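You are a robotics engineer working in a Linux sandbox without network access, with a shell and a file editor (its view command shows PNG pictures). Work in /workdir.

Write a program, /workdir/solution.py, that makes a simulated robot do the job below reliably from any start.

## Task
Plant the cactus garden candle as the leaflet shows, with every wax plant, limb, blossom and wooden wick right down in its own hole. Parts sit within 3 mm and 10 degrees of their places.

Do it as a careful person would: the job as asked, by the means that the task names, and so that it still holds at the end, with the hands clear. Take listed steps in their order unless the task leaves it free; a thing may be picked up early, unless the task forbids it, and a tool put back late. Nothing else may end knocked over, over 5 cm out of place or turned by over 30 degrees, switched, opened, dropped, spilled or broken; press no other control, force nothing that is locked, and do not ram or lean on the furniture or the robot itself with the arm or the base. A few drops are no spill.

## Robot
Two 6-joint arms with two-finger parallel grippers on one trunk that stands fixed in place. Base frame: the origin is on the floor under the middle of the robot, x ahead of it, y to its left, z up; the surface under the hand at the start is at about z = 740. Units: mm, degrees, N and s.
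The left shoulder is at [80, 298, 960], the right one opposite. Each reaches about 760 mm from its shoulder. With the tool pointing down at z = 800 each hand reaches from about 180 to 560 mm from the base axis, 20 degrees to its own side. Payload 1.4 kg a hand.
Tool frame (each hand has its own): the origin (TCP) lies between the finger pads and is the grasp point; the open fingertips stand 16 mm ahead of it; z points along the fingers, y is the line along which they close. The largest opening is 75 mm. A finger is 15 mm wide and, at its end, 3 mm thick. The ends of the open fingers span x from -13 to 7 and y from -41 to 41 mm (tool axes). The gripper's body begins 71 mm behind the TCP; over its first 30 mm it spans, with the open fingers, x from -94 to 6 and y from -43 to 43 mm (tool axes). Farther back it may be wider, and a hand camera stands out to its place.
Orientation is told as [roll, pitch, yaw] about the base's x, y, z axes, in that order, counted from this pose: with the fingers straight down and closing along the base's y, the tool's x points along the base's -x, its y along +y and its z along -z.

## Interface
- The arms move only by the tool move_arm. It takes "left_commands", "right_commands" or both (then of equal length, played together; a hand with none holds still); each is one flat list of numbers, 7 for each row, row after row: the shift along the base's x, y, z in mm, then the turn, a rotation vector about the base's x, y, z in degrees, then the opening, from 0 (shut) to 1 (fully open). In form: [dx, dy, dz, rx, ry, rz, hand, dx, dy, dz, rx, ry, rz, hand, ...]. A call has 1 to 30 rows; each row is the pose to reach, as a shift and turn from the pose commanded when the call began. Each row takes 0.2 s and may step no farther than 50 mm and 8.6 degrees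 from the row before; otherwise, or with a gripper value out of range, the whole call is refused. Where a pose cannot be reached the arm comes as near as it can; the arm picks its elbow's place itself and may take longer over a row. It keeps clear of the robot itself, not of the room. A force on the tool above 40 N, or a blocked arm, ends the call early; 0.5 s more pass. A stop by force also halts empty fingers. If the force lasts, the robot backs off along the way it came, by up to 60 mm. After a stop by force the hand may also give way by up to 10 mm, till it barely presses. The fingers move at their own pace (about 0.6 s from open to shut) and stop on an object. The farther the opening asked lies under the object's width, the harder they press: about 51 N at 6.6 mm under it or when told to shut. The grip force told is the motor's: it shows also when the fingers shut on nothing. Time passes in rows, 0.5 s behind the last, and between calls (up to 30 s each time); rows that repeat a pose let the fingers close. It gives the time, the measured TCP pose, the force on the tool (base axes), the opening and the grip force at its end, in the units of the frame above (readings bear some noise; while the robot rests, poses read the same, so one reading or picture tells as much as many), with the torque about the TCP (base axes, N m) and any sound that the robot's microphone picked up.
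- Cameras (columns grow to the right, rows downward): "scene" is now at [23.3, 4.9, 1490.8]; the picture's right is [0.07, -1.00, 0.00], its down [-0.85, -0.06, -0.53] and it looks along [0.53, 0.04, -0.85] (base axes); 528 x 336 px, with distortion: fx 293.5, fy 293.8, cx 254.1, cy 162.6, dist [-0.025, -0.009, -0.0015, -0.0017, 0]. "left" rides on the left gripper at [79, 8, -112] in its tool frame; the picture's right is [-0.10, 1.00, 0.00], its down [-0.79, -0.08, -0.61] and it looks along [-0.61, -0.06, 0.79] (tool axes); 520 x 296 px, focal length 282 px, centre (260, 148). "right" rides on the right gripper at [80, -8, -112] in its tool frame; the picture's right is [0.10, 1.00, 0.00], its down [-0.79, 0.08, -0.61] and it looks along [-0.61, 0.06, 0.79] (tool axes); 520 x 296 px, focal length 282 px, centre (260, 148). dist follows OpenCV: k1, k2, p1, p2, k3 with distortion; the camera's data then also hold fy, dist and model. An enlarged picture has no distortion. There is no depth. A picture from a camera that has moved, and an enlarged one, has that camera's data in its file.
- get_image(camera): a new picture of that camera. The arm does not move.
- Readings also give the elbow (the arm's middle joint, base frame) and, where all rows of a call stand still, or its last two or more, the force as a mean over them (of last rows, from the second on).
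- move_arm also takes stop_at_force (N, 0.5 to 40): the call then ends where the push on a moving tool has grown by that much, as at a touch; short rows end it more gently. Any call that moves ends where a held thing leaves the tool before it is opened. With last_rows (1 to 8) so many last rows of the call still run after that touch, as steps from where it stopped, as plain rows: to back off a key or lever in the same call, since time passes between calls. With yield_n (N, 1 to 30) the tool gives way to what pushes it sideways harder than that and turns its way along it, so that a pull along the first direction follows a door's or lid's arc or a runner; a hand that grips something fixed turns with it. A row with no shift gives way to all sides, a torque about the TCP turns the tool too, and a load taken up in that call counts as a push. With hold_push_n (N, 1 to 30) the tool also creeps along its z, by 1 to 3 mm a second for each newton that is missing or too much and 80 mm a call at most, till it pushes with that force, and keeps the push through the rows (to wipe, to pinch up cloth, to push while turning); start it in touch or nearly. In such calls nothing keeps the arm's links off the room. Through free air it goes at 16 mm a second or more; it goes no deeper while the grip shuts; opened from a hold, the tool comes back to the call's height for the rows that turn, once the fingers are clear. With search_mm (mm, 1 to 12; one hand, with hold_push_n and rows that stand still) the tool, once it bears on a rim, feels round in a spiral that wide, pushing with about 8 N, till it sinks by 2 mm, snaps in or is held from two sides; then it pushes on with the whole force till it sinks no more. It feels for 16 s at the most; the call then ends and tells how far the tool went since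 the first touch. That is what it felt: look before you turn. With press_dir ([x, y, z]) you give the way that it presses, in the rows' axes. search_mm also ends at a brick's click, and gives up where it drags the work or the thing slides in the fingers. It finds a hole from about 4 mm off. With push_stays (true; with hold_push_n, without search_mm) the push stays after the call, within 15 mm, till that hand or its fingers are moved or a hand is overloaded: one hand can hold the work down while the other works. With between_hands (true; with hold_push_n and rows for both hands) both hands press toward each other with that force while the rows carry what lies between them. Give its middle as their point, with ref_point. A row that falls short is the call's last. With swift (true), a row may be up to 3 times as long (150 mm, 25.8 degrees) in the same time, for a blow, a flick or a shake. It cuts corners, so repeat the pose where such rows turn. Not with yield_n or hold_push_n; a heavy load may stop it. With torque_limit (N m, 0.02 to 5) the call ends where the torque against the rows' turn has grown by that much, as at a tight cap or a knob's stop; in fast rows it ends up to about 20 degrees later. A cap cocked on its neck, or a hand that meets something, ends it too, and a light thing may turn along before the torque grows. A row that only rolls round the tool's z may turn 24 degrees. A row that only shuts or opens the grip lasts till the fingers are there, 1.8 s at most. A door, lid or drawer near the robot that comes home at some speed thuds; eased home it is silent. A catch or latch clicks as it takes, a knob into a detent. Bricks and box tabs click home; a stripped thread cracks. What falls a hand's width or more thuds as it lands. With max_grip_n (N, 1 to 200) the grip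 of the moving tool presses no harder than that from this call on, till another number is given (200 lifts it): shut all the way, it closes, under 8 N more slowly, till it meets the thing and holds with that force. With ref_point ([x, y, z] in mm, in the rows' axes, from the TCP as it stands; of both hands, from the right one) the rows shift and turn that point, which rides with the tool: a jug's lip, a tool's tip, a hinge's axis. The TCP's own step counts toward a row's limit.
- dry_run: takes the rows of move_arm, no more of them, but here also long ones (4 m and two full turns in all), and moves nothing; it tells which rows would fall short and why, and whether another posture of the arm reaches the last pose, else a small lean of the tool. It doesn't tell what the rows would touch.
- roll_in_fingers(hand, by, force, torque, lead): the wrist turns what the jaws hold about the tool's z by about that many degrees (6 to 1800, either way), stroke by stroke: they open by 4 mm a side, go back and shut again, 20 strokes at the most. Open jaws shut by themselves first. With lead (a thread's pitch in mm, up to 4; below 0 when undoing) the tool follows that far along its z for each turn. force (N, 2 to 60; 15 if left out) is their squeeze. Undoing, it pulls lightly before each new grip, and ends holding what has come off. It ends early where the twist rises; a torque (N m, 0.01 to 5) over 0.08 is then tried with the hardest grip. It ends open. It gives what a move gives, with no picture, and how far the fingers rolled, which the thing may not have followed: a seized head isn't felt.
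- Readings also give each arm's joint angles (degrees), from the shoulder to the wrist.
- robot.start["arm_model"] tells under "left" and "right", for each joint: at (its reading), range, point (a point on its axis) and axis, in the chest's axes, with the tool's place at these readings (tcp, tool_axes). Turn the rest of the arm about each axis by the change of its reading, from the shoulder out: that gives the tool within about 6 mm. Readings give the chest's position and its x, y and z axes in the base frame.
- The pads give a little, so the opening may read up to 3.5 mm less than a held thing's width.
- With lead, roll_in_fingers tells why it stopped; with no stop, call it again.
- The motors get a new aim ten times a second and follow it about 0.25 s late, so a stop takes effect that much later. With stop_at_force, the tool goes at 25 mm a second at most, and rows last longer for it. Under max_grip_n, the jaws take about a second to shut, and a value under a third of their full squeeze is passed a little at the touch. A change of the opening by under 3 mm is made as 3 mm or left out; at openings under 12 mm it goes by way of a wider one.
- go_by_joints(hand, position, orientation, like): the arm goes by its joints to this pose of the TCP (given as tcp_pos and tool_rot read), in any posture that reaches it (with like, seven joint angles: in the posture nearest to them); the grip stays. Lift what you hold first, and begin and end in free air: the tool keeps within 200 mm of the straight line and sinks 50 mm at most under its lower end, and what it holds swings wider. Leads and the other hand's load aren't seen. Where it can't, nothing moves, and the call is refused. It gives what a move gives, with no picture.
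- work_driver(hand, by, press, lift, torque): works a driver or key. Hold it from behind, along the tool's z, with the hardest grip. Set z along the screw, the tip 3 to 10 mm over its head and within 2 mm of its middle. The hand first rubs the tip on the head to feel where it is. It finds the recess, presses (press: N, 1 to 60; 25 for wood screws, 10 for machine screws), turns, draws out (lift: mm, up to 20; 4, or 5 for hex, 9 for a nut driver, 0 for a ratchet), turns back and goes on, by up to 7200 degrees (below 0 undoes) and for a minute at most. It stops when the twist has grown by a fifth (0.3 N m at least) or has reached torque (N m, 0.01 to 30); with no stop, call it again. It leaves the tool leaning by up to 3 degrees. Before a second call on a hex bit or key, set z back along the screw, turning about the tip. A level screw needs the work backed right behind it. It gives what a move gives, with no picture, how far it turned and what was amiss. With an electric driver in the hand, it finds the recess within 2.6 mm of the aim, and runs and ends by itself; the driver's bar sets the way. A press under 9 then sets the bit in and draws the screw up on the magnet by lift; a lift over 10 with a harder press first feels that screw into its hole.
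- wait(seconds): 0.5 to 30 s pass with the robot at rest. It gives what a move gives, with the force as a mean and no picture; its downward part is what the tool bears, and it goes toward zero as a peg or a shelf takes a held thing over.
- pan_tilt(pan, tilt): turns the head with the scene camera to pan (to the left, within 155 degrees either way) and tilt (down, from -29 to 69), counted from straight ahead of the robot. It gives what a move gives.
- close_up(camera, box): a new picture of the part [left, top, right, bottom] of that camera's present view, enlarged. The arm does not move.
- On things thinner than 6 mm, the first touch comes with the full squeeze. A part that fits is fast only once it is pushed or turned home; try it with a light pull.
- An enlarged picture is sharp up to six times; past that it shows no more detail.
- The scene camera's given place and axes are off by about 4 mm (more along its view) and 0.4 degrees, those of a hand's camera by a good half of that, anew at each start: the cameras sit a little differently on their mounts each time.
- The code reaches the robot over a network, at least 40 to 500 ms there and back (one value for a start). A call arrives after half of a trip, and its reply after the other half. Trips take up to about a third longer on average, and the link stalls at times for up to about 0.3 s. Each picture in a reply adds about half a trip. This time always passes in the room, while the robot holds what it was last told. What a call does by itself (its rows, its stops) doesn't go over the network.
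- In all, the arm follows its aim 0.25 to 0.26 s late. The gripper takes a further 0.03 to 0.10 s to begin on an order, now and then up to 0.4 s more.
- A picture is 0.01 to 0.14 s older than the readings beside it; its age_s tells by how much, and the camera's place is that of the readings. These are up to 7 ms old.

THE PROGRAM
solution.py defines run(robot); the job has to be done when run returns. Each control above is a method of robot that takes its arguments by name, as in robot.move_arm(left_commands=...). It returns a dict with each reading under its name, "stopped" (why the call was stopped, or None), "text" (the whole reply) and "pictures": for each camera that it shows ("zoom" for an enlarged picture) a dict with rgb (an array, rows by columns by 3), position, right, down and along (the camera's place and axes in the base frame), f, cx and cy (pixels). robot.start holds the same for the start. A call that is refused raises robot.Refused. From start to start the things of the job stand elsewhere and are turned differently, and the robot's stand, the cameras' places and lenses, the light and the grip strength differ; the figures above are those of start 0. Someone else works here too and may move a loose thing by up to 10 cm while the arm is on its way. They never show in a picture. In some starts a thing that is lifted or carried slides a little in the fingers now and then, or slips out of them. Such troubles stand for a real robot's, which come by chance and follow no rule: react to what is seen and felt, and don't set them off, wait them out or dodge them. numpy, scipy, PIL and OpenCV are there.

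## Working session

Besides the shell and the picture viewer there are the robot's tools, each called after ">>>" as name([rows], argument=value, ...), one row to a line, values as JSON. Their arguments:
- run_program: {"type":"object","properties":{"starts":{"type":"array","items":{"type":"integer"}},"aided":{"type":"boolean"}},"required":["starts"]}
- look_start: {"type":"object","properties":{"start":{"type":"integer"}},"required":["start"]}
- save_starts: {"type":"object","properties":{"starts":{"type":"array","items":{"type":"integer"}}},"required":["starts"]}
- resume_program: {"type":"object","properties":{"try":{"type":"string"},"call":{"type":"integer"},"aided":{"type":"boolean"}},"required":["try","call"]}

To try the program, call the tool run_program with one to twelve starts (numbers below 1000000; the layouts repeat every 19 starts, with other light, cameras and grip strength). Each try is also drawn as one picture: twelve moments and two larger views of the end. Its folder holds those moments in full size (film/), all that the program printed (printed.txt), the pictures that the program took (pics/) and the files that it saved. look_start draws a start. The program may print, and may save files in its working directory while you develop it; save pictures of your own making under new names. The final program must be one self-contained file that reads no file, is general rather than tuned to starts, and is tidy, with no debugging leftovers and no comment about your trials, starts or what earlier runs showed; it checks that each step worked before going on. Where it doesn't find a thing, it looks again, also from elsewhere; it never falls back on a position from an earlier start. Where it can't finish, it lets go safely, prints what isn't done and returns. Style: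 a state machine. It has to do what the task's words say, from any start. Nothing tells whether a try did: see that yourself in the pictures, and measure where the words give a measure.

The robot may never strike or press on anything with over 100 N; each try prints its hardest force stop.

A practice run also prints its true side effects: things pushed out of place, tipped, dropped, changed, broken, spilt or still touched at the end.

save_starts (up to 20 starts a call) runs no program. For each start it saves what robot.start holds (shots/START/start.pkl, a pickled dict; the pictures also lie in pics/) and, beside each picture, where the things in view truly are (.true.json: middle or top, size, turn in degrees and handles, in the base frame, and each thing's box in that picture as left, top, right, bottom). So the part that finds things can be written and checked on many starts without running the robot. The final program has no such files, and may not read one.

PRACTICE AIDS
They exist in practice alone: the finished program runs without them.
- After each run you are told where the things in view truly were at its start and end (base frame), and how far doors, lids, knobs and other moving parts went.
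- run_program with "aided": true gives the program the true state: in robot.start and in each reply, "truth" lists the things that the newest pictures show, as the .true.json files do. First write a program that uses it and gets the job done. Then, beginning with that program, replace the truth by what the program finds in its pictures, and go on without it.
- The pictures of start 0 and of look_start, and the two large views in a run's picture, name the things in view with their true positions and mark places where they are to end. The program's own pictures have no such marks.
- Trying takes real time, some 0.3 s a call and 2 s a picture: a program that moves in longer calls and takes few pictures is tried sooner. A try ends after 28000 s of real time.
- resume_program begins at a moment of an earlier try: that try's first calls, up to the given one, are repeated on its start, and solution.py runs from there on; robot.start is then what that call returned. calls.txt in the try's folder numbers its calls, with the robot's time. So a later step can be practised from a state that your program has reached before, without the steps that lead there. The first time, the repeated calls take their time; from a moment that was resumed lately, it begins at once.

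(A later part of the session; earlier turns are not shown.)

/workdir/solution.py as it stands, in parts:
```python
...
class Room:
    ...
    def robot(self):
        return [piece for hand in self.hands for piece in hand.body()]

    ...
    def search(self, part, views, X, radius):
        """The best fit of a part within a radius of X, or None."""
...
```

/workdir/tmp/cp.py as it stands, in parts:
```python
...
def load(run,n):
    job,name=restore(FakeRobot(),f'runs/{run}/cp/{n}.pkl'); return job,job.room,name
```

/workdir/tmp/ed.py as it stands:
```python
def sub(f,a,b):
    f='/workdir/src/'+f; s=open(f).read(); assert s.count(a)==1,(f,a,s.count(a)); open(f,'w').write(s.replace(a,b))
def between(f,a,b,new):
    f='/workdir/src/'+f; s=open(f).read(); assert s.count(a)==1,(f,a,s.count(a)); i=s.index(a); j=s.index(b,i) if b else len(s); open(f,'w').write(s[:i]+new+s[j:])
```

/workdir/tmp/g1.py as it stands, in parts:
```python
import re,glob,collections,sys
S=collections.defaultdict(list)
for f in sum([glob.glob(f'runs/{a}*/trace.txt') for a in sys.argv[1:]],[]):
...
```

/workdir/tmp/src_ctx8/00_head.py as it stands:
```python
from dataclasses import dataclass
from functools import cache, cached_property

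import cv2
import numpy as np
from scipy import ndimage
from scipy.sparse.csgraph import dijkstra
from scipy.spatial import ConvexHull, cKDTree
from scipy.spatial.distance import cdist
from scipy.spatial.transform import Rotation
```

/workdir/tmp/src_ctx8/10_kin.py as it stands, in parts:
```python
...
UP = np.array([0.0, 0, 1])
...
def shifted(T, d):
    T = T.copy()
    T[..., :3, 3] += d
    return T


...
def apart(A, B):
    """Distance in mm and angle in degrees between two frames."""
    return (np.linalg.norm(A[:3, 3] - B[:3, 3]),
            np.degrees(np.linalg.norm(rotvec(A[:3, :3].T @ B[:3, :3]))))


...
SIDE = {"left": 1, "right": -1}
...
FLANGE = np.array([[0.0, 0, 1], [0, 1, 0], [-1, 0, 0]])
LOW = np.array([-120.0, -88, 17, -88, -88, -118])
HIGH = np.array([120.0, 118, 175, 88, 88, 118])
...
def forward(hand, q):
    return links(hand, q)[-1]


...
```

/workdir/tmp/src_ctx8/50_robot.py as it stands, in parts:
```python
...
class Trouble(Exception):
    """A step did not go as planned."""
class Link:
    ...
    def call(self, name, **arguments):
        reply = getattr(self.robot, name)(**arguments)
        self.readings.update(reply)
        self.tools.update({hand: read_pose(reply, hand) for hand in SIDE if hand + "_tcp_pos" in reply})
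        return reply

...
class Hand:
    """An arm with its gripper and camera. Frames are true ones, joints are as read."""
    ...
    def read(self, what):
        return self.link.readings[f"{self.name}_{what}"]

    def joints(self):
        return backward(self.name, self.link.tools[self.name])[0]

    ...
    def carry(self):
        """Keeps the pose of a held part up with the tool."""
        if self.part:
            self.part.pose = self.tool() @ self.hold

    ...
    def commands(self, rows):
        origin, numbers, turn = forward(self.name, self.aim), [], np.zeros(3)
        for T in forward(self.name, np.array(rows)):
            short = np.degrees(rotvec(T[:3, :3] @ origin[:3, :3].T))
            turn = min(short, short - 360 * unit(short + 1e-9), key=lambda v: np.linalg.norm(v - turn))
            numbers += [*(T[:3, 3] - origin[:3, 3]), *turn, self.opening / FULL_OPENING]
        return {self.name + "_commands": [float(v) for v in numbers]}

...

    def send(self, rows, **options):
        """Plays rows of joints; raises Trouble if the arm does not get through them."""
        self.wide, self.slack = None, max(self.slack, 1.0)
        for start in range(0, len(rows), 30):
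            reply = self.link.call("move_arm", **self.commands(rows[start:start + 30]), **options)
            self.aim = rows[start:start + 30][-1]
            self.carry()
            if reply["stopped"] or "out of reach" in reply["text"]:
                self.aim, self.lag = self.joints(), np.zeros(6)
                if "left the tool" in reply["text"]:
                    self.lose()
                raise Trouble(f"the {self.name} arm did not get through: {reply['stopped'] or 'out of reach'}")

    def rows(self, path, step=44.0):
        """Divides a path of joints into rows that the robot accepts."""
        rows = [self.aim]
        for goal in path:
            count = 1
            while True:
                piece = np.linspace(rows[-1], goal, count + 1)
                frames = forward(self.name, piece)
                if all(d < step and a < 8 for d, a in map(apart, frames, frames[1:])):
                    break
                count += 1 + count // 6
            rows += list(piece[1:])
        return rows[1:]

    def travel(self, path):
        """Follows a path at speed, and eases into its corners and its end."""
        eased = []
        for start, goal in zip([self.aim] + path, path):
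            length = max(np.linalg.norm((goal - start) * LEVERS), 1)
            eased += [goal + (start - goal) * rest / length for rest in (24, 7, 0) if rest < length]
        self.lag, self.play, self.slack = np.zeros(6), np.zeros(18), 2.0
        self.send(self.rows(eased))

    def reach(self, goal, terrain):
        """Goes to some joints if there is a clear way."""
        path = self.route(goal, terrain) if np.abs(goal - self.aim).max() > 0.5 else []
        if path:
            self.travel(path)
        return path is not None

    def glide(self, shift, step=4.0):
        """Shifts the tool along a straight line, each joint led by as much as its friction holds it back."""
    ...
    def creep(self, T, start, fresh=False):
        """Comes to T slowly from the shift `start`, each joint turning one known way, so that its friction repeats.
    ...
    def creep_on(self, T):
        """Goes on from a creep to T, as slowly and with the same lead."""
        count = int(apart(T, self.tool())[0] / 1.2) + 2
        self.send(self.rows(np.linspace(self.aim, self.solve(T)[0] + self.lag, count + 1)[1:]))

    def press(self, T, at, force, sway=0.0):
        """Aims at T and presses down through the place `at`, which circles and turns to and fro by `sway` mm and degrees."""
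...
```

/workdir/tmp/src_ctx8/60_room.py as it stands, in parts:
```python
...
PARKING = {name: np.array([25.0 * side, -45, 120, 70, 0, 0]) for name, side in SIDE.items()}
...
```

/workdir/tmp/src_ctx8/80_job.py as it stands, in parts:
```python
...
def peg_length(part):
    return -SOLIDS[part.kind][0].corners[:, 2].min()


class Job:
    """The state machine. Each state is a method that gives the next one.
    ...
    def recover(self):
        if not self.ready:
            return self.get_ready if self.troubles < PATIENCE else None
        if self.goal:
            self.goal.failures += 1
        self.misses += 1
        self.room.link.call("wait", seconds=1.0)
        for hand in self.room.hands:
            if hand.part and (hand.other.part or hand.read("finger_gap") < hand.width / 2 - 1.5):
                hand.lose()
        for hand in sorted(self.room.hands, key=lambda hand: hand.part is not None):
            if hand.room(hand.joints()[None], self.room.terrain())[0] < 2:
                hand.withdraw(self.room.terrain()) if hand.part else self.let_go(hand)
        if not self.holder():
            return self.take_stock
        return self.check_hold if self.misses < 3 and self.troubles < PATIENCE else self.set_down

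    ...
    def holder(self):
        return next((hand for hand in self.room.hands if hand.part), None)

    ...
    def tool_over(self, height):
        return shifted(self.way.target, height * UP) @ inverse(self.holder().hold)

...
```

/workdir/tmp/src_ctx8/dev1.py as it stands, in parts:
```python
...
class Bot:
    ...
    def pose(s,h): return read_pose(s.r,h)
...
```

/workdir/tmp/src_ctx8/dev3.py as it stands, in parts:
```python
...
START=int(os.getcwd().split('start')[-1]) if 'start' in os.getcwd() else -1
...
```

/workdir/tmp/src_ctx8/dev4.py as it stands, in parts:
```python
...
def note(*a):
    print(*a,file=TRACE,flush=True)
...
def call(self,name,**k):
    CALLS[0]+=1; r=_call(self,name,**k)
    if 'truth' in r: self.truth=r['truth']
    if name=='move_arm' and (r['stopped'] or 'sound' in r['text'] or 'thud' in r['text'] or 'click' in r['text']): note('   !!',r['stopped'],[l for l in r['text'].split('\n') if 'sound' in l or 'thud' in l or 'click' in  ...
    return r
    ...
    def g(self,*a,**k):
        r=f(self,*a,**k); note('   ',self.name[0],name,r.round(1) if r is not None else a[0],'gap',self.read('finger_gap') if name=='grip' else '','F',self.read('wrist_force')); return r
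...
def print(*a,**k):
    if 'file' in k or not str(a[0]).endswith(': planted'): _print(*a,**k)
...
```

```bash
cd /workdir && cat > tmp/k3.py <<'EOF'
exec(open('tmp/lib.py').read())
np.set_printoptions(precision=0,suppress=True,linewidth=200)
for run in sorted(glob.glob('runs/'+sys.argv[1]+'*')):
    K=pickle.load(open(f'{run}/k.pkl','rb')); out=[]
    for hand in SIDE:
        d=[(i,np.linalg.norm(forward(h,q)[:3,3]-forward(h,aim)[:3,3])) for i,(h,aim,q,F,T) in enumerate(K) if h==hand and np.abs(aim-PARKING[h]).max()<0.6]
        out.append(hand[0]+' '+' '.join('%.0f'%v for i,v in d[::3]))
    print(run[-2:],' | '.join(out))
EOF
python tmp/k3.py 031;  awk '/@5[5-9][0-9] /{p=1} /@8[0-9][0-9] /{p=0} p' runs/031_start29/trace.txt | grep -v "^choose\|^plan_on\|^check_hold" | cut -c1-150 | sed 's/agree/a/;s/clash/c/;s/spill/s/' | head -70
```

```text
20 l 1 2 1 1 2 1 1 1 2 1 2 2 7 7 10 11 11 10 11 | r 1 2 1 2 3 2 3 2 2 1 2 1 2 2 2 3 2 2 2 1 3 2 3 3 2
22 l 1 2 1 1 1 0 3 1 1 0 1 1 2 1 | r 1 2 2 1 1 33 26 3 3 4 3 4 4 3 3
24 l 1 1 2 1 1 3 1 1 1 1 1 1 2 2 1 2 2 2 1 | r 1 4 1 2 1 2 1 2 0 1 1 2 2
25 l 1 1 2 1 2 2 2 2 2 3 3 2 3 1 1 2 3 1 2 2 2 1 2 2 | r 1 1 2 1 1 2 2 2 1 1 2 3 2 2 2 3 2 1 2
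29 l 2 1 2 2 2 3 1 1 2 1 1 1 2 | r 2 1 2 2 1 1 2 3 5 3 3 3 4
31 l 1 3 1 2 1 1 1 1 1 1 1 1 2 1 2 1 | r 1 2 1 1 1 2 2 2 2 3 2 1 3 2 2 2 3 1 3
32 l 1 1 1 2 3 3 2 1 2 1 1 2 1 3 2 1 2 1 1 3 | r 1 0 2 2 2 2 2 1 1 1 1 1 1 2 1 1 2 1 1 3 1
34 l 1 3 1 1 0 2 1 2 1 2 1 3 | r 1 2 1 2 2 2 2 1 2 1 1 1 1 2 2 1 2 0
recover @557 t756 cpu88 
   refit#33 brown wick True a 0.41 c 0.00 s 0.00 moved [-0.8  0.1 -0.1] [2.  4.2 0.9] l(0.4)[ 0.  -0.1] r(1.0)[-0.1  0.5]
set_down @562 t761 cpu90 
    r creep [1.3 0.4 1.5] gap  F [-1.0, -1.3, 1.0]
take_stock @570 t782 cpu90 
   identify brown [-152.   49.  761.] [('brown wick', array([-143. ,   47.3,  749.6]), array([-0.99, -0.14,  0.02]), np.float64(0.97))]
pick @586 t798 cpu93 teal small barrel left cost 0.4 lean 37 w 37 at [ 49. 407. 749.] tilt 0
    l creep [-1.5 -1.1 -1.5] gap  F [-2.7, -0.6, -0.4]
   refit#34 teal small barrel True a 0.47 c 0.00 s 0.00 moved [ 1.   0.2 -0.3] [-1.9 -2.5 -1.4] l(2.0)[2.3 0.6] r(0.9)[ 0.4 -0.5] s(1.0)[ 
    l creep [ 0.6 -0.9 -0.1] gap  F [-2.4, -0.6, 0.9]
    closed left 34.5 16.6
   refit#35 teal small barrel True a 0.34 c 0.00 s 0.00 moved [1.1 0.3 0.3] [-1.6 -1.5 -0.6] l(1.0)[-0.2  0.6] s(1.0)[-0.4  0.8]
line_up @600 t818 cpu94 cost 0.6 lean 34 to [-32.  20. 783.]
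    l creep [ 1.8 -1.3  4.6] gap  F [-3.0, 2.4, -0.1]
   refit#36 teal small barrel True a 0.28 c 0.00 s 0.00 moved [-2.   0.4 -0. ] [2.8 6.1 0.5] l(0.4)[-0.5 -0.7] r(0.4)[-0.4 -0.1] r(0.4)[-0
insert @614 t832 cpu94 
    l creep [ 0.7  0.7 -0.8] gap  F [3.8, -2.0, 0.1]
    l creep [ 1.7 -1.3  3.8] gap  F [-4.9, 2.9, 0.9]
    l creep [-0.2  0.3 -2. ] gap  F [-1.3, 0.8, 0.4]
    press 1.5 0 part at [-0.2  0.  -1. ] F [-1.0, 1.8, 1.6]
    press 0.5 0 part at [ 0.1  0.3 -0.5] F [-1.4, 0.5, 1.0]
   refit#37 teal small barrel True a 0.17 c 0.00 s 0.00 moved [0.5 0.3 1.8] [1.7 1.8 2. ] l(0.4)[-0.  -0.2] r(0.3)[-0.2  0.1]
release @623 t848 cpu94 
   refit#38 teal small barrel True a 0.83 c 0.00 s 0.00 moved [-0.2 -0.  -0.1] [ 1.7 -0.4 -0.4] l(0.4)[0.4 0.2] r(0.3)[0.3 0. ]
take_stock @628 t853 cpu95 
pick @636 t865 cpu98 brown wick left cost 12.7 lean 1 w 12 at [-143.   47.  750.] tilt 89
    l creep [1.4 0.4 2.2] gap  F [0.7, -0.3, 0.4]
   refit#39 brown wick True a 0.76 c 0.00 s 0.00 moved [ 0.4 -0.3 -0.2] [-0.2  1.1  0.3] l(0.4)[-0.  0.]
    l creep [ 0.3 -0.5 -1.6] gap  F [2.4, 0.3, 2.6]
    l creep [-0.7 -0.6 -1. ] gap  F [-2.3, 1.4, 2.4]
    closed left 11.1 19.4
   refit#40 brown wick True a 0.40 c 0.00 s 0.00 moved [-0.8 -0.1 -1.3] [-0.4 -0.2  0.1] l(0.4)[ 0. -0.]
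set_down @648 t891 cpu100 
    l creep [ 2.7 -1.7  3.2] gap  F [-1.5, 1.0, 0.3]
take_stock @654 t904 cpu100 
   identify brown [-151.   51.  754.] [('brown wick', array([-142.9,   53.6,  749.6]), array([-0.94, -0.33,  0.02]), np.float64(0.98))]
pick @669 t919 cpu104 brown wick left cost 12.9 lean 0 w 12 at [-143.   54.  750.] tilt 89
    l creep [ 1.8 -1.2  2.4] gap  F [0.4, -0.8, 0.8]
   refit#41 brown wick True a 0.53 c 0.00 s 0.00 moved [ 0.1 -0.2  0.1] [-3.  -1.3  0.4] l(0.4)[-0.1  0.1] r(0.5)[0.1 0.1] s(1.0)[0.  0.2]
    l creep [ 1.   0.1 -0.9] gap  F [0.3, 0.9, 1.9]
    closed left 10.9 26.2
   refit#42 brown wick True a 0.14 c 0.00 s 0.00 moved [ 0.4  1.  -0.3] [ 0.7 -0.6  2. ] l(0.4)[ 0. -0.] r(0.4)[-0. -0.] s(1.0)[-0.  -0.1]
set_down @684 t941 cpu106 
    l creep [ 2.4 -0.9  1.8] gap  F [-1.4, 0.5, 1.6]
take_stock @690 t960 cpu107 
   identify brown [-152.   50.  755.] [('brown wick', array([-155.5,   43.2,  749.8]), array([ 0.76,  0.65, -0.01]), np.float64(0.97))]
pick @707 t980 cpu111 brown wick left cost 13.6 lean 0 w 12 at [-155.   43.  750.] tilt 91
    l creep [ 1.5 -1.3  1.7] gap  F [0.2, -1.0, -0.2]
   refit#43 brown wick True a 0.71 c 0.00 s 0.00 moved [ 0.2 -0.1 -0.2] [-3.8 -3.3  0.4] l(0.4)[-0.1 -0. ] r(0.5)[0.1 0. ] s(1.0)[-0.3 -0.
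    l creep [ 0.5  0.4 -2.5] gap  F [-0.7, 0.5, 2.3]
    l creep [-0.5  0.2 -2.5] gap  F [-1.9, 0.8, 2.2]
    l creep [-1.9  2.1 -2.2] gap  F [1.1, 0.1, 3.6]
    closed left 11.1 17.0
   refit#44 brown wick True a 0.31 c 0.00 s 0.00 moved [-0.8  0.6 -2.7] [ 1.7 -3.2 -3.1] l(0.4)[ 0.1 -0.1] r(0.4)[-0. -0.] s(1.0)[-0.3 -0.
set_down @724 t1008 cpu113 
    l creep [ 0.8 -0.4  0.3] gap  F [-0.8, 0.0, -0.2]
take_stock @730 t1024 cpu113 
   identify brown [-150.   51.  753.] [('brown wick', array([-148.4,   48.3,  749.4]), array([-0.57,  0.82,  0.01]), np.float64(0.97))]
pick @747 t1043 cpu117 brown wick right cost 13.3 lean 0 w 12 at [-148.   48.  749.] tilt 89
    r creep [0.4 1.2 2.2] gap  F [4.6, 3.0, -0.8]
   refit#45 brown wick True a 0.85 c 0.00 s 0.00 moved [ 0.2 -0.2 -0.3] [ 2.2 -1.7 -0.3] l(0.5)[ 0.  -0.1] r(0.4)[0. 0.] s(1.0)[0.1 0. ]
    r creep [-0.7 -0.3 -0.9] gap  F [2.1, 2.3, 2.5]
    closed right 11.1 17.1
   refit#46 brown wick True a 0.35 c 0.00 s 0.00 moved [ 0.1 -0.7 -1.4] [ 0.  -1.2 -0.4] l(0.4)[ 0. -0.] r(0.4)[-0.1  0. ] s(1.0)[-0.1 -0.
set_down @763 t1067 cpu119 
    r creep [1.4 1.2 4.2] gap  F [-4.8, -4.9, 0.5]
   TROUBLE the right arm did not get through: out of reach
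recover @769 t1080 cpu119 
take_stock @770 t1082 cpu119 
pick @778 t1091 cpu124 brown wick right cost 5.3 lean 1 w 12 at [-143.   46.  757.] tilt 109
```

```bash
cd /workdir
python - <<'EOF'
exec(open('/workdir/tmp/ed.py').read())
sub('src/00_head.py','from dataclasses','import re\nfrom dataclasses')
sub('src/10_kin.py','LOW = np.array([-120.0, -88, 17,','LOW = np.array([-120.0, -88, 19,')
between('src/50_robot.py','    def send(self','    def rows(self','''    def send(self, rows, **options):
        """Plays rows of joints; raises Trouble if the arm does not get through them."""
        self.wide, self.slack = None, max(self.slack, 1.0)
        for batch in np.split(np.array(rows), range(30, len(rows), 30)):
            reply = self.link.call("move_arm", **self.commands(batch), **options)
            short = re.search(r"out of reach.*?row (\\d+)", reply["text"])
            self.aim = self.joints() if reply["stopped"] else batch[int(short[1]) - 1 if short else -1]
            self.carry()
            if reply["stopped"] or short:
                self.anchor()
                raise Trouble(f"the {self.name} arm did not get through: {reply['stopped'] or 'out of reach'}")

    def anchor(self):
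        """Has the robot aim at the pose that it measures, with the elbow bent the usual way."""
        q, like = self.joints(), list(self.read("joint angles"))
        like[3] = max(like[3], float(LOW[2]))
        with suppress(self.link.robot.Refused):
            self.link.call("go_by_joints", hand=self.name, position=self.read("tcp_pos"),
                           orientation=self.read("tool_rot"), like=like)
            self.aim = q

''')
sub('src/00_head.py','from dataclasses','from contextlib import suppress\nfrom dataclasses')
sub('src/50_robot.py','        for goal in path:\n            count = 1','        for goal in np.clip(path, LOW, HIGH):\n            count = 1')
sub('src/50_robot.py','''        self.send(self.rows(eased))
''','''        self.send(self.rows(eased))
        if apart(forward(self.name, self.aim), self.link.tools[self.name])[0] > 6.5:
            self.anchor()
            self.send(self.rows(path[-1:]))
''')
sub('src/80_job.py','''            if hand.part and (hand.other.part or hand.read("finger_gap") < hand.width / 2 - 1.5):''','''            if hand.part and (hand.other.part or hand.read("finger_gap") < hand.width / 2 - 1.5):''')
EOF
cat tmp/ed.py
cat > tmp/e2.py <<'EOF'
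STRATS={'A':[(1.5,0),(1.5,2.5),(1.5,4),(1.5,5.5)],'B':[(0.8,2.5),(0.8,4),(0.8,5.5),(0.8,7)],'C':[(2.5,0),(2.5,2.5),(2.5,4),(2.5,5.5)]}
DATA=[]; RNG=np.random.default_rng(START)
_insert=Job.insert
def insert(self):
    if self.part.kind not in('wick','small pad') or self.way.target[2,3]<780: return _insert(self)
    hand,seat,peg=self.holder(),self.way.target,peg_length(self.part)
    at=lambda:(self.part.pose[:3,3]-seat[:3,3]).round(2)
    for k in range(3):
        d=np.r_[RNG.uniform(-2.5,2.5,2),0]*(k>0); name='ABC'[RNG.integers(3)]; T=lambda h:shifted(self.tool_over(h),d); rec=dict(d=d,name=name,k=k,kind=self.part.kind,steps=[],q=hand.aim.copy())
        for n in range(3):
            if np.linalg.norm(hand.creep(T(peg+3),6*UP)[:2])<0.9: break
        rec['hover']=at(); hand.creep_on(T(peg-2)); rec['land']=at()
        for force,sway in STRATS[name]:
            hand.press(T(np.clip(at()[2],peg-2,peg)),seat[:3,3]+d,force,sway); rec['steps'].append(at())
            if at()[2]<peg-4 or np.linalg.norm(at()[:2]-d[:2])>6: break
        rec['home']=[]
        if at()[2]<peg-3:
            for force,sway in ((1.5,0),(1.5,2),(2.5,3)):
                hand.press(self.tool_over(0),seat[:3,3],force,sway); rec['home'].append(at())
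                if at()[2]<1.5: break
        hand.press(self.tool_over(at()[2]),seat[:3,3],0.3); rec['end']=at()
        DATA.append(rec); pickle.dump(DATA,open('data.pkl','wb'))
        hand.glide((peg+8-at()[2])*UP,2.0)
    self.plans=0; self.misses=0
    return self.line_up
Job.insert=insert
_goals=leaflet_goals
def leaflet_goals():
    G=_goals()
    if START%2: return [g for g in G if 'wick' in g.name][START//2%2:][:1]
    return [g for g in G if 'large pad' in g.name]+[g for g in G if 'small pad' in g.name][1:]
STOP=lambda job,name: len(DATA)>=48 or job.troubles>6 or time.time()-T0>2700
EOF
sh build.sh src/dev3.py src/dev4.py tmp/e2.py; python -c "import ast;ast.parse(open('solution.py').read())"
```

```text
def sub(f,a,b):
    f='/workdir/src/'+f; s=open(f).read(); assert s.count(a)==1,(f,a,s.count(a)); open(f,'w').write(s.replace(a,b))
def between(f,a,b,new):
    f='/workdir/src/'+f; s=open(f).read(); assert s.count(a)==1,(f,a,s.count(a)); i=s.index(a); j=s.index(b,i) if b else len(s); open(f,'w').write(s[:i]+new+s[j:])
Traceback (most recent call last):
  File "<stdin>", line 2, in <module>
  File "<string>", line 2, in sub
FileNotFoundError: [Errno 2] No such file or directory: '/workdir/src/src/00_head.py'
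```

```bash
cd /workdir && python - <<'EOF'
exec(open('/workdir/tmp/ed.py').read())
sub('00_head.py','from dataclasses','import re\nfrom contextlib import suppress\nfrom dataclasses')
sub('10_kin.py','LOW = np.array([-120.0, -88, 17,','LOW = np.array([-120.0, -88, 19,')
between('50_robot.py','    def send(self','    def rows(self','''    def send(self, rows, **options):
        """Plays rows of joints; raises Trouble if the arm does not get through them."""
        self.wide, self.slack = None, max(self.slack, 1.0)
        for batch in np.split(np.array(rows), range(30, len(rows), 30)):
            reply = self.link.call("move_arm", **self.commands(batch), **options)
            short = re.search(r"out of reach.*?row (\\d+)", reply["text"])
            self.aim = self.joints() if reply["stopped"] else batch[int(short[1]) - 1 if short else -1]
            self.carry()
            if reply["stopped"] or short:
                self.anchor()
                raise Trouble(f"the {self.name} arm did not get through: {reply['stopped'] or 'out of reach'}")

    def anchor(self):
        """Has the robot aim at the pose that it measures, with the elbow bent the usual way."""
        q, like = self.joints(), list(self.read("joint angles"))
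        like[3] = max(like[3], float(LOW[2]))
        with suppress(self.link.robot.Refused):
            self.link.call("go_by_joints", hand=self.name, position=self.read("tcp_pos"),
                           orientation=self.read("tool_rot"), like=like)
            self.aim = q

''')
sub('50_robot.py','        for goal in path:\n            count = 1','        for goal in np.clip(path, LOW, HIGH):\n            count = 1')
sub('50_robot.py','''        self.send(self.rows(eased))
''','''        self.send(self.rows(eased))
        if apart(forward(self.name, self.aim), self.link.tools[self.name])[0] > 6.5:
            self.anchor()
            self.send(self.rows(path[-1:]))
''')
sub('dev4.py','''KLOG=[]''','''_anchor=Hand.anchor
def anchor(self):
    d=apart(forward(self.name,self.aim),self.link.tools[self.name])[0]; _anchor(self); note('    anchor',self.name,'%.1f'%d)
Hand.anchor=anchor
KLOG=[]''')
sub('dev4.py','''    if name=='move_arm' and (r['stopped'] or''','''    if name=='move_arm' and 'out of reach' in r['text']: note('   !!',[l for l in r['text'].split('\\n') if 'out of reach' in l])
    if name=='move_arm' and (r['stopped'] or''')
EOF
sh build.sh src/dev3.py src/dev4.py tmp/e2.py; python -c "import ast;ast.parse(open('solution.py').read())"
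```

```text
(no output)
```

>>> run_program(starts=[0,1,2,3,4,5,6,7,8,9])

```text
start 0: the program ran to its end; ended at 1860 s after 1029 calls; force stops 0; side effects: garden pad is still touched; picture: runs/034_start0/film.png
truly, at the start (base frame, mm): large barrel cactus middle [566.0, 277.0, 772.0], turned -113.0 degrees; tall cactus trunk middle [442.0, 317.0, 762.0], turned -179.0 degrees; large cactus pad middle [603.0, -120.0, 785.0], turned 0.0 degrees; cactus arm middle [373.0, -10.0, 769.0], turned -68.0 degrees; cactus arm middle [571.0, -229.0, 769.0], turned 14.0 degrees; small cactus pad middle [508.0, 275.0, 774.0], turned -90.0 degrees; small cactus pad middle [508.0, 350.0, 774.0], turned -90.0 degrees; pink blossom middle [471.0, 361.0, 760.0], turned 155.0 degrees; yellow blossom middle [483.0, -136.0, 760.0], turned 163.0 degrees; orange blossom middle [542.0, -162.0, 760.0], turned 151.0 degrees; purple rosette middle [360.0, -275.0, 763.0], turned 54.0 degrees; green rosette middle [419.0, 242.0, 762.0], turned 21.0 degrees; red rosette middle [336.0, 189.0, 754.0], turned 136.0 degrees; blue rosette middle [388.0, 403.0, 762.0], turned -4.0 degrees; white rosette middle [356.0, 80.0, 762.0], turned 33.0 degrees; wooden wick middle [413.0, -195.0, 769.0], turned -90.0 degrees
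truly, at the end (base frame, mm): large barrel cactus middle [566.0, 277.0, 772.0], turned -113.0 degrees; small barrel cactus middle [621.0, 489.0, 758.0], turned 138.0 degrees; large cactus pad middle [443.0, -58.0, 849.0], turned 132.0 degrees; cactus arm middle [373.0, -10.0, 769.0], turned -68.0 degrees; cactus arm middle [571.0, -229.0, 769.0], turned 14.0 degrees; yellow blossom middle [483.0, -136.0, 760.0], turned 163.0 degrees; orange blossom middle [542.0, -162.0, 760.0], turned 151.0 degrees; purple rosette middle [360.0, -275.0, 763.0], turned 54.0 degrees; wooden wick middle [413.0, -195.0, 769.0], turned -90.0 degrees; wooden wick middle [413.0, -270.0, 769.0], turned -90.0 degrees; beige work board middle [503.0, 80.0, 751.0], turned -90.0 degrees; concrete trough middle [563.0, 81.0, 767.0], turned -90.0 degrees; cactus garden leaflet middle [819.0, 76.0, 873.0], turned -83.0 degrees
lime small pad insert the left arm did not get through: out of reach @ 369
lime small pad insert the left arm does not reach there @ 400
lime small pad line_up the lime large pad is not seen @ 921
lime small pad line_up the lime large pad is not seen @ 935
lime small pad line_up the lime large pad is not seen @ 944
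lime large pad pick the left arm did not get through: out of reach @ 995
lime large pad hand_over it is not seen before the fingers @ 1029
planted 0 missing ['lime large pad', 'lime small pad'] real 2589 cpu 105 mem 554

start 1: the program ran to its end; ended at 1552 s after 833 calls; force stops 0; side effects: garden wick2 is still touched; picture: runs/034_start1/film.png
truly, at the start (base frame, mm): large barrel cactus middle [619.0, 114.0, 772.0], turned 89.0 degrees; tall cactus trunk middle [621.0, 225.0, 764.0], turned 0.0 degrees; small barrel cactus middle [590.0, 402.0, 759.0], turned 138.0 degrees; cactus arm middle [397.0, -313.0, 769.0], turned -81.0 degrees; cactus arm middle [603.0, -378.0, 769.0], turned -171.0 degrees; small cactus pad middle [558.0, 125.0, 774.0], turned -90.0 degrees; small cactus pad middle [558.0, 200.0, 774.0], turned -90.0 degrees; pink blossom middle [508.0, 231.0, 760.0], turned -109.0 degrees; orange blossom middle [519.0, -350.0, 760.0], turned 123.0 degrees; purple rosette middle [476.0, -218.0, 763.0], turned -139.0 degrees; green rosette middle [469.0, -71.0, 762.0], turned -157.0 degrees; red rosette middle [470.0, 315.0, 763.0], turned -23.0 degrees; blue rosette middle [458.0, 88.0, 762.0], turned -88.0 degrees; white rosette middle [493.0, 33.0, 762.0], turned -71.0 degrees; wooden wick middle [463.0, -345.0, 769.0], turned -90.0 degrees; wooden wick middle [463.0, -420.0, 769.0], turned -90.0 degrees
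truly, at the end (base frame, mm): large barrel cactus middle [619.0, 114.0, 772.0], turned 89.0 degrees; tall cactus trunk middle [621.0, 225.0, 764.0], turned 0.0 degrees; small barrel cactus middle [590.0, 402.0, 759.0], turned 138.0 degrees; large cactus pad middle [653.0, -270.0, 785.0], turned 0.0 degrees; cactus arm middle [397.0, -313.0, 769.0], turned -81.0 degrees; cactus arm middle [603.0, -378.0, 769.0], turned -171.0 degrees; small cactus pad middle [558.0, 125.0, 774.0], turned -90.0 degrees; small cactus pad middle [558.0, 200.0, 774.0], turned -90.0 degrees; pink blossom middle [508.0, 231.0, 760.0], turned -109.0 degrees; orange blossom middle [519.0, -350.0, 760.0], turned 123.0 degrees; purple rosette middle [476.0, -218.0, 763.0], turned -139.0 degrees; green rosette middle [469.0, -71.0, 762.0], turned -157.0 degrees; red rosette middle [470.0, 315.0, 763.0], turned -23.0 degrees; blue rosette middle [458.0, 88.0, 762.0], turned -88.0 degrees; white rosette middle [493.0, 33.0, 762.0], turned -71.0 degrees; wooden wick middle [589.0, -9.0, 784.0], turned -111.0 degrees
brown wick insert the right arm did not get through: stopped in row 30 (right hand): the held thing left the @ 408
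planted 0 missing ['brown wick'] real 2411 cpu 81 mem 404

start 2: the program ran to its end; ended at 2152 s after 1286 calls; force stops 0; side effects: garden ear1 is still touched; picture: runs/034_start2/film.png
truly, at the start (base frame, mm): large barrel cactus middle [553.0, 280.0, 777.0], turned -90.0 degrees; tall cactus trunk middle [553.0, 355.0, 802.0], turned 0.0 degrees; small barrel cactus middle [566.0, 470.0, 767.0], turned -132.0 degrees; large cactus pad middle [553.0, -120.0, 785.0], turned 0.0 degrees; cactus arm middle [604.0, -150.0, 769.0], turned 155.0 degrees; cactus arm middle [419.0, -113.0, 769.0], turned 134.0 degrees; small cactus pad middle [458.0, 275.0, 774.0], turned -90.0 degrees; small cactus pad middle [458.0, 350.0, 774.0], turned -90.0 degrees; pink blossom middle [413.0, 401.0, 760.0], turned -36.0 degrees; yellow blossom middle [415.0, -170.0, 760.0], turned 177.0 degrees; purple rosette middle [396.0, -53.0, 763.0], turned 121.0 degrees; green rosette middle [355.0, 379.0, 760.0], turned 18.0 degrees; red rosette middle [313.0, 475.0, 763.0], turned -75.0 degrees; blue rosette middle [301.0, 287.0, 762.0], turned 26.0 degrees; white rosette middle [289.0, -59.0, 753.0], turned 54.0 degrees; wooden wick middle [363.0, -195.0, 769.0], turned -90.0 degrees
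truly, at the end (base frame, mm): small barrel cactus middle [566.0, 470.0, 767.0], turned -131.0 degrees; large cactus pad middle [543.0, -14.0, 805.0], turned -90.0 degrees; cactus arm middle [604.0, -150.0, 769.0], turned 155.0 degrees; cactus arm middle [419.0, -113.0, 769.0], turned 134.0 degrees; small cactus pad middle [543.0, -32.0, 861.0], turned -88.0 degrees; small cactus pad middle [370.0, 27.0, 754.0], turned -30.0 degrees; pink blossom middle [413.0, 401.0, 760.0], turned -36.0 degrees; yellow blossom middle [415.0, -170.0, 760.0], turned 177.0 degrees; orange blossom middle [508.0, -192.0, 760.0], turned 46.0 degrees; purple rosette middle [396.0, -53.0, 763.0], turned 121.0 degrees; green rosette middle [355.0, 379.0, 760.0], turned 17.0 degrees; red rosette middle [313.0, 475.0, 763.0], turned -75.0 degrees; blue rosette middle [301.0, 287.0, 762.0], turned 26.0 degrees; white rosette middle [289.0, -59.0, 753.0], turned 54.0 degrees; wooden wick middle [363.0, -195.0, 769.0], turned -90.0 degrees; wooden wick middle [363.0, -270.0, 769.0], turned -90.0 degrees
lime small pad line_up the lime large pad is not seen @ 344
lime small pad line_up the lime large pad is not seen @ 355
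lime small pad insert the left arm did not get through: out of reach @ 513
lime small pad line_up the lime large pad is not seen @ 558
lime small pad line_up the lime large pad is not seen @ 571
lime small pad line_up the lime large pad is not seen @ 583
planted 1 missing ['lime small pad'] real 2642 cpu 135 mem 540

start 3: the program ran to its end; ended at 1690 s after 848 calls; force stops 0; side effects: garden wick2 is still touched; picture: runs/034_start3/film.png
truly, at the start (base frame, mm): large barrel cactus middle [760.0, 214.0, 763.0], turned 134.0 degrees; tall cactus trunk middle [560.0, 291.0, 763.0], turned 51.0 degrees; small barrel cactus middle [798.0, 313.0, 756.0], turned -163.0 degrees; large cactus pad middle [653.0, -220.0, 785.0], turned 0.0 degrees; cactus arm middle [500.0, -359.0, 769.0], turned -113.0 degrees; cactus arm middle [490.0, -150.0, 769.0], turned 168.0 degrees; small cactus pad middle [558.0, 175.0, 774.0], turned -90.0 degrees; small cactus pad middle [558.0, 250.0, 774.0], turned -90.0 degrees; pink blossom middle [525.0, 249.0, 760.0], turned -128.0 degrees; yellow blossom middle [601.0, -209.0, 760.0], turned -59.0 degrees; purple rosette middle [415.0, -199.0, 763.0], turned 35.0 degrees; green rosette middle [702.0, 388.0, 753.0], turned 60.0 degrees; red rosette middle [394.0, 170.0, 763.0], turned -71.0 degrees; blue rosette middle [555.0, 376.0, 762.0], turned 178.0 degrees; white rosette middle [396.0, 38.0, 762.0], turned 111.0 degrees; wooden wick middle [463.0, -295.0, 769.0], turned -90.0 degrees
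truly, at the end (base frame, mm): tall cactus trunk middle [561.0, 291.0, 763.0], turned 51.0 degrees; large cactus pad middle [653.0, -220.0, 785.0], turned 0.0 degrees; cactus arm middle [500.0, -359.0, 769.0], turned -113.0 degrees; cactus arm middle [490.0, -150.0, 769.0], turned 168.0 degrees; small cactus pad middle [558.0, 175.0, 774.0], turned -90.0 degrees; small cactus pad middle [558.0, 250.0, 774.0], turned -90.0 degrees; pink blossom middle [525.0, 249.0, 760.0], turned -128.0 degrees; purple rosette middle [415.0, -199.0, 763.0], turned 35.0 degrees; green rosette middle [702.0, 388.0, 753.0], turned 60.0 degrees; red rosette middle [394.0, 170.0, 763.0], turned -71.0 degrees; blue rosette middle [555.0, 376.0, 762.0], turned 178.0 degrees; white rosette middle [396.0, 38.0, 762.0], turned 111.0 degrees; wooden wick middle [464.0, -70.0, 750.0], turned -145.0 degrees; wooden wick middle [616.0, -68.0, 790.0], turned 65.0 degrees; concrete trough middle [614.0, -20.0, 767.0], turned -90.0 degrees; beige work board middle [553.0, -20.0, 751.0], turned -90.0 degrees
brown wick insert the right arm does not reach there @ 347
brown wick insert the right arm did not get through: out of reach @ 420
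brown wick line_up it is not seen over its hole @ 470
brown wick line_up it is not seen over its hole @ 482
brown wick insert the right arm did not get through: out of reach @ 500
brown wick insert the right arm did not get through: out of reach @ 713
brown wick insert the right arm did not get through: stopped in row 10 (right hand): the held thing left the @ 848
planted 0 missing ['brown wick'] real 2375 cpu 107 mem 391

start 4: the program ran to its end; ended at 1951 s after 894 calls; force stops 0; side effects: garden ear1 is still touched; picture: runs/034_start4/film.png
truly, at the start (base frame, mm): large barrel cactus middle [553.0, 130.0, 777.0], turned -90.0 degrees; tall cactus trunk middle [518.0, 215.0, 764.0], turned 147.0 degrees; small barrel cactus middle [516.0, 338.0, 758.0], turned -34.0 degrees; large cactus pad middle [553.0, -270.0, 785.0], turned 0.0 degrees; cactus arm middle [600.0, -455.0, 769.0], turned -128.0 degrees; cactus arm middle [400.0, -415.0, 769.0], turned 53.0 degrees; small cactus pad middle [458.0, 125.0, 774.0], turned -90.0 degrees; small cactus pad middle [458.0, 200.0, 774.0], turned -90.0 degrees; pink blossom middle [434.0, 274.0, 760.0], turned 167.0 degrees; yellow blossom middle [486.0, -292.0, 760.0], turned 16.0 degrees; orange blossom middle [421.0, -363.0, 760.0], turned -57.0 degrees; purple rosette middle [363.0, -136.0, 763.0], turned -170.0 degrees; green rosette middle [323.0, 55.0, 762.0], turned -62.0 degrees; red rosette middle [606.0, 268.0, 763.0], turned -10.0 degrees; blue rosette middle [306.0, 161.0, 762.0], turned 180.0 degrees; white rosette middle [618.0, -314.0, 753.0], turned -156.0 degrees
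truly, at the end (base frame, mm): large barrel cactus middle [553.0, 130.0, 777.0], turned -90.0 degrees; tall cactus trunk middle [518.0, 215.0, 764.0], turned 147.0 degrees; large cactus pad middle [543.0, -163.0, 805.0], turned -92.0 degrees; cactus arm middle [600.0, -455.0, 769.0], turned -128.0 degrees; cactus arm middle [400.0, -415.0, 769.0], turned 53.0 degrees; small cactus pad middle [542.0, -183.0, 864.0], turned -92.0 degrees; small cactus pad middle [458.0, 200.0, 774.0], turned -90.0 degrees; yellow blossom middle [486.0, -292.0, 760.0], turned 16.0 degrees; orange blossom middle [421.0, -363.0, 760.0], turned -57.0 degrees; purple rosette middle [363.0, -136.0, 763.0], turned -170.0 degrees; green rosette middle [323.0, 55.0, 762.0], turned -62.0 degrees; red rosette middle [606.0, 268.0, 763.0], turned -10.0 degrees; blue rosette middle [306.0, 161.0, 762.0], turned 180.0 degrees; white rosette middle [618.0, -314.0, 753.0], turned -156.0 degrees; wooden wick middle [363.0, -345.0, 769.0], turned -90.0 degrees; concrete trough middle [513.0, -69.0, 767.0], turned -90.0 degrees
planted 1 missing ['lime small pad'] real 2504 cpu 99 mem 560

start 5: the program ran to its end; ended at 1716 s after 756 calls; force stops 0; side effects: garden wick1 is still touched; picture: runs/034_start5/film.png
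truly, at the start (base frame, mm): large barrel cactus middle [603.0, 280.0, 777.0], turned -90.0 degrees; tall cactus trunk middle [603.0, 355.0, 802.0], turned 0.0 degrees; small barrel cactus middle [697.0, 529.0, 758.0], turned 91.0 degrees; large cactus pad middle [603.0, -120.0, 785.0], turned 0.0 degrees; cactus arm middle [518.0, -219.0, 769.0], turned 130.0 degrees; cactus arm middle [660.0, -158.0, 769.0], turned 102.0 degrees; small cactus pad middle [508.0, 275.0, 774.0], turned -90.0 degrees; small cactus pad middle [508.0, 350.0, 774.0], turned -90.0 degrees; pink blossom middle [540.0, 388.0, 760.0], turned -13.0 degrees; yellow blossom middle [439.0, -78.0, 760.0], turned -12.0 degrees; orange blossom middle [515.0, -167.0, 760.0], turned 11.0 degrees; purple rosette middle [547.0, -284.0, 763.0], turned 151.0 degrees; green rosette middle [411.0, 95.0, 762.0], turned -33.0 degrees; red rosette middle [521.0, 484.0, 754.0], turned 134.0 degrees; blue rosette middle [417.0, 318.0, 762.0], turned 18.0 degrees; white rosette middle [383.0, -151.0, 762.0], turned -122.0 degrees
truly, at the end (base frame, mm): large barrel cactus middle [603.0, 280.0, 777.0], turned -90.0 degrees; tall cactus trunk middle [603.0, 355.0, 802.0], turned 0.0 degrees; large cactus pad middle [603.0, -120.0, 785.0], turned 0.0 degrees; cactus arm middle [518.0, -219.0, 769.0], turned 130.0 degrees; cactus arm middle [660.0, -158.0, 769.0], turned 102.0 degrees; yellow blossom middle [439.0, -78.0, 760.0], turned -12.0 degrees; orange blossom middle [515.0, -167.0, 760.0], turned 11.0 degrees; purple rosette middle [547.0, -284.0, 763.0], turned 151.0 degrees; green rosette middle [411.0, 95.0, 762.0], turned -33.0 degrees; blue rosette middle [417.0, 318.0, 762.0], turned 18.0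 degrees; white rosette middle [383.0, -151.0, 762.0], turned -122.0 degrees; wooden wick middle [565.0, 132.0, 807.0], turned -86.0 degrees; concrete trough middle [563.0, 79.0, 767.0], turned -90.0 degrees; beige work board middle [503.0, 80.0, 751.0], turned -90.0 degrees; cactus garden leaflet middle [793.0, 43.0, 873.0], turned -93.0 degrees
planted 0 missing ['brown wick'] real 2756 cpu 75 mem 393

start 6: the program ran to its end; ended at 1845 s after 892 calls; force stops 0; side effects: garden ear1 is still touched; picture: runs/034_start6/film.png
truly, at the start (base frame, mm): large barrel cactus middle [653.0, 280.0, 777.0], turned -90.0 degrees; tall cactus trunk middle [436.0, 389.0, 765.0], turned -61.0 degrees; small barrel cactus middle [588.0, 411.0, 767.0], turned 107.0 degrees; large cactus pad middle [653.0, -120.0, 785.0], turned 0.0 degrees; cactus arm middle [484.0, -163.0, 769.0], turned -142.0 degrees; cactus arm middle [436.0, -100.0, 769.0], turned -159.0 degrees; small cactus pad middle [558.0, 275.0, 774.0], turned -90.0 degrees; small cactus pad middle [558.0, 350.0, 774.0], turned -90.0 degrees; pink blossom middle [509.0, 457.0, 760.0], turned 21.0 degrees; yellow blossom middle [495.0, -34.0, 760.0], turned -38.0 degrees; orange blossom middle [504.0, -212.0, 760.0], turned -66.0 degrees; purple rosette middle [703.0, -298.0, 763.0], turned 67.0 degrees; green rosette middle [394.0, 199.0, 762.0], turned 27.0 degrees; red rosette middle [486.0, 220.0, 763.0], turned -141.0 degrees; blue rosette middle [484.0, 457.0, 760.0], turned -173.0 degrees; white rosette middle [398.0, -259.0, 762.0], turned -142.0 degrees
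truly, at the end (base frame, mm): large barrel cactus middle [653.0, 280.0, 777.0], turned -90.0 degrees; tall cactus trunk middle [435.0, 390.0, 764.0], turned -63.0 degrees; small barrel cactus middle [588.0, 411.0, 767.0], turned 107.0 degrees; large cactus pad middle [643.0, -14.0, 805.0], turned -90.0 degrees; cactus arm middle [484.0, -163.0, 769.0], turned -142.0 degrees; cactus arm middle [436.0, -100.0, 769.0], turned -159.0 degrees; small cactus pad middle [643.0, -32.0, 857.0], turned -88.0 degrees; small cactus pad middle [558.0, 350.0, 774.0], turned -90.0 degrees; pink blossom middle [509.0, 457.0, 760.0], turned 21.0 degrees; orange blossom middle [504.0, -212.0, 760.0], turned -66.0 degrees; purple rosette middle [703.0, -298.0, 763.0], turned 67.0 degrees; red rosette middle [486.0, 220.0, 763.0], turned -141.0 degrees; blue rosette middle [485.0, 457.0, 760.0], turned -173.0 degrees; concrete trough middle [613.0, 81.0, 767.0], turned -90.0 degrees; beige work board middle [553.0, 80.0, 751.0], turned -90.0 degrees; cactus garden leaflet middle [872.0, 119.0, 873.0], turned -102.0 degrees
lime large pad hand_over it is not seen before the fingers @ 292
planted 1 missing ['lime small pad'] real 2523 cpu 98 mem 553

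start 7: the program ran to its end; ended at 1582 s after 830 calls; force stops 0; side effects: garden wick1 is still touched; picture: runs/034_start7/film.png
truly, at the start (base frame, mm): large barrel cactus middle [553.0, 230.0, 777.0], turned -89.0 degrees; tall cactus trunk middle [520.0, 237.0, 792.0], turned -90.0 degrees; small barrel cactus middle [527.0, 424.0, 767.0], turned -114.0 degrees; large cactus pad middle [553.0, -170.0, 785.0], turned 0.0 degrees; cactus arm middle [421.0, -367.0, 769.0], turned 3.0 degrees; cactus arm middle [267.0, -271.0, 748.0], turned 90.0 degrees; small cactus pad middle [458.0, 225.0, 774.0], turned -90.0 degrees; small cactus pad middle [458.0, 300.0, 774.0], turned -90.0 degrees; pink blossom middle [417.0, 291.0, 760.0], turned -42.0 degrees; yellow blossom middle [417.0, -111.0, 760.0], turned -110.0 degrees; orange blossom middle [503.0, -214.0, 760.0], turned -92.0 degrees; purple rosette middle [631.0, -264.0, 751.0], turned -123.0 degrees; green rosette middle [377.0, -67.0, 762.0], turned -3.0 degrees; red rosette middle [367.0, 152.0, 763.0], turned 109.0 degrees; blue rosette middle [328.0, 299.0, 762.0], turned 78.0 degrees; white rosette middle [551.0, -351.0, 762.0], turned 163.0 degrees
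truly, at the end (base frame, mm): large barrel cactus middle [553.0, 230.0, 777.0], turned -92.0 degrees; tall cactus trunk middle [516.0, 253.0, 778.0], turned -88.0 degrees; small barrel cactus middle [527.0, 424.0, 767.0], turned -114.0 degrees; large cactus pad middle [553.0, -170.0, 785.0], turned 0.0 degrees; cactus arm middle [421.0, -367.0, 769.0], turned 3.0 degrees; cactus arm middle [267.0, -271.0, 748.0], turned 90.0 degrees; small cactus pad middle [458.0, 225.0, 774.0], turned -90.0 degrees; small cactus pad middle [458.0, 300.0, 774.0], turned -90.0 degrees; pink blossom middle [417.0, 291.0, 760.0], turned -42.0 degrees; yellow blossom middle [417.0, -111.0, 760.0], turned -110.0 degrees; purple rosette middle [631.0, -264.0, 751.0], turned -123.0 degrees; green rosette middle [377.0, -67.0, 762.0], turned -3.0 degrees; red rosette middle [367.0, 152.0, 763.0], turned 109.0 degrees; blue rosette middle [328.0, 299.0, 762.0], turned 78.0 degrees; wooden wick middle [514.0, -18.0, 808.0], turned -87.0 degrees; wooden wick middle [363.0, -320.0, 769.0], turned -90.0 degrees
planted 0 missing ['brown wick'] real 2739 cpu 97 mem 407

start 8: the program ran to its end; ended at 1025 s after 617 calls; force stops 0; side effects: garden ear1 is still touched; picture: runs/034_start8/film.png
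truly, at the start (base frame, mm): large barrel cactus middle [693.0, 172.0, 763.0], turned 164.0 degrees; tall cactus trunk middle [363.0, 71.0, 762.0], turned 35.0 degrees; small barrel cactus middle [564.0, 207.0, 767.0], turned 12.0 degrees; large cactus pad middle [603.0, -220.0, 785.0], turned 0.0 degrees; cactus arm middle [593.0, -256.0, 769.0], turned 38.0 degrees; cactus arm middle [437.0, -416.0, 769.0], turned 116.0 degrees; small cactus pad middle [508.0, 175.0, 774.0], turned -90.0 degrees; small cactus pad middle [508.0, 250.0, 774.0], turned -90.0 degrees; pink blossom middle [473.0, 345.0, 760.0], turned 103.0 degrees; yellow blossom middle [450.0, -234.0, 760.0], turned -122.0 degrees; orange blossom middle [452.0, -286.0, 760.0], turned 171.0 degrees; purple rosette middle [649.0, -369.0, 763.0], turned -153.0 degrees; green rosette middle [634.0, 233.0, 760.0], turned -106.0 degrees; red rosette middle [443.0, 203.0, 763.0], turned 77.0 degrees; blue rosette middle [357.0, 236.0, 762.0], turned 30.0 degrees; white rosette middle [485.0, -413.0, 762.0], turned 11.0 degrees
truly, at the end (base frame, mm): tall cactus trunk middle [364.0, 72.0, 762.0], turned 35.0 degrees; small barrel cactus middle [564.0, 207.0, 767.0], turned 12.0 degrees; large cactus pad middle [566.0, -90.0, 790.0], turned -160.0 degrees; cactus arm middle [593.0, -256.0, 769.0], turned 38.0 degrees; cactus arm middle [437.0, -416.0, 769.0], turned 116.0 degrees; small cactus pad middle [420.0, -119.0, 774.0], turned -19.0 degrees; yellow blossom middle [450.0, -234.0, 760.0], turned -122.0 degrees; orange blossom middle [452.0, -286.0, 760.0], turned 171.0 degrees; purple rosette middle [649.0, -369.0, 763.0], turned -153.0 degrees; red rosette middle [443.0, 203.0, 763.0],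 turned 77.0 degrees; blue rosette middle [357.0, 236.0, 762.0], turned 30.0 degrees; white rosette middle [485.0, -413.0, 762.0], turned 11.0 degrees; wooden wick middle [413.0, -295.0, 769.0], turned -90.0 degrees; wooden wick middle [413.0, -370.0, 769.0], turned -90.0 degrees; concrete trough middle [563.0, -20.0, 767.0], turned -90.0 degrees; beige work board middle [503.0, -20.0, 751.0], turned -90.0 degrees
lime small pad line_up the lime large pad is not seen @ 576
lime small pad line_up the lime large pad is not seen @ 585
lime small pad line_up the lime large pad is not seen @ 594
lime small pad set_down the right arm did not get through: out of reach @ 599
lime small pad set_down the right arm did not get through: out of reach @ 605
lime small pad set_down the right arm did not get through: out of reach @ 611
lime small pad set_down the right arm did not get through: out of reach @ 617
planted 1 missing ['lime small pad'] real 1207 cpu 86 mem 572

start 9: the program ran to its end; ended at 1806 s after 791 calls; force stops 0; side effects: garden wick1 is still touched; picture: runs/034_start9/film.png
truly, at the start (base frame, mm): large barrel cactus middle [553.0, 180.0, 777.0], turned -90.0 degrees; tall cactus trunk middle [471.0, 376.0, 762.0], turned -56.0 degrees; small barrel cactus middle [589.0, 263.0, 767.0], turned 167.0 degrees; large cactus pad middle [553.0, -220.0, 785.0], turned 0.0 degrees; cactus arm middle [557.0, -250.0, 769.0], turned 167.0 degrees; cactus arm middle [338.0, -392.0, 769.0], turned -11.0 degrees; small cactus pad middle [458.0, 175.0, 774.0], turned -90.0 degrees; small cactus pad middle [458.0, 250.0, 774.0], turned -90.0 degrees; pink blossom middle [411.0, 339.0, 760.0], turned -137.0 degrees; yellow blossom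 middle [498.0, -195.0, 760.0], turned 97.0 degrees; orange blossom middle [505.0, -289.0, 760.0], turned -120.0 degrees; purple rosette middle [404.0, -264.0, 763.0], turned -72.0 degrees; green rosette middle [301.0, 10.0, 762.0], turned 122.0 degrees; red rosette middle [315.0, 148.0, 763.0], turned -92.0 degrees; blue rosette middle [339.0, 64.0, 762.0], turned -47.0 degrees; white rosette middle [401.0, -208.0, 762.0], turned -94.0 degrees
truly, at the end (base frame, mm): large barrel cactus middle [553.0, 180.0, 777.0], turned -90.0 degrees; tall cactus trunk middle [467.0, 393.0, 758.0], turned -58.0 degrees; small barrel cactus middle [589.0, 263.0, 767.0], turned 167.0 degrees; large cactus pad middle [553.0, -220.0, 785.0], turned 0.0 degrees; cactus arm middle [338.0, -392.0, 769.0], turned -11.0 degrees; small cactus pad middle [458.0, 175.0, 774.0], turned -90.0 degrees; small cactus pad middle [458.0, 250.0, 774.0], turned -90.0 degrees; pink blossom middle [411.0, 339.0, 760.0], turned -137.0 degrees; orange blossom middle [505.0, -289.0, 760.0], turned -120.0 degrees; purple rosette middle [404.0, -264.0, 763.0], turned -72.0 degrees; green rosette middle [301.0, 10.0, 762.0], turned 122.0 degrees; red rosette middle [315.0, 148.0, 763.0], turned -92.0 degrees; blue rosette middle [339.0, 64.0, 762.0], turned -47.0 degrees; white rosette middle [401.0, -208.0, 762.0], turned -94.0 degrees; wooden wick middle [514.0, 35.0, 807.0], turned -90.0 degrees; concrete trough middle [513.0, -20.0, 767.0], turned -90.0 degrees
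planted 0 missing ['brown wick'] real 2743 cpu 76 mem 386
```

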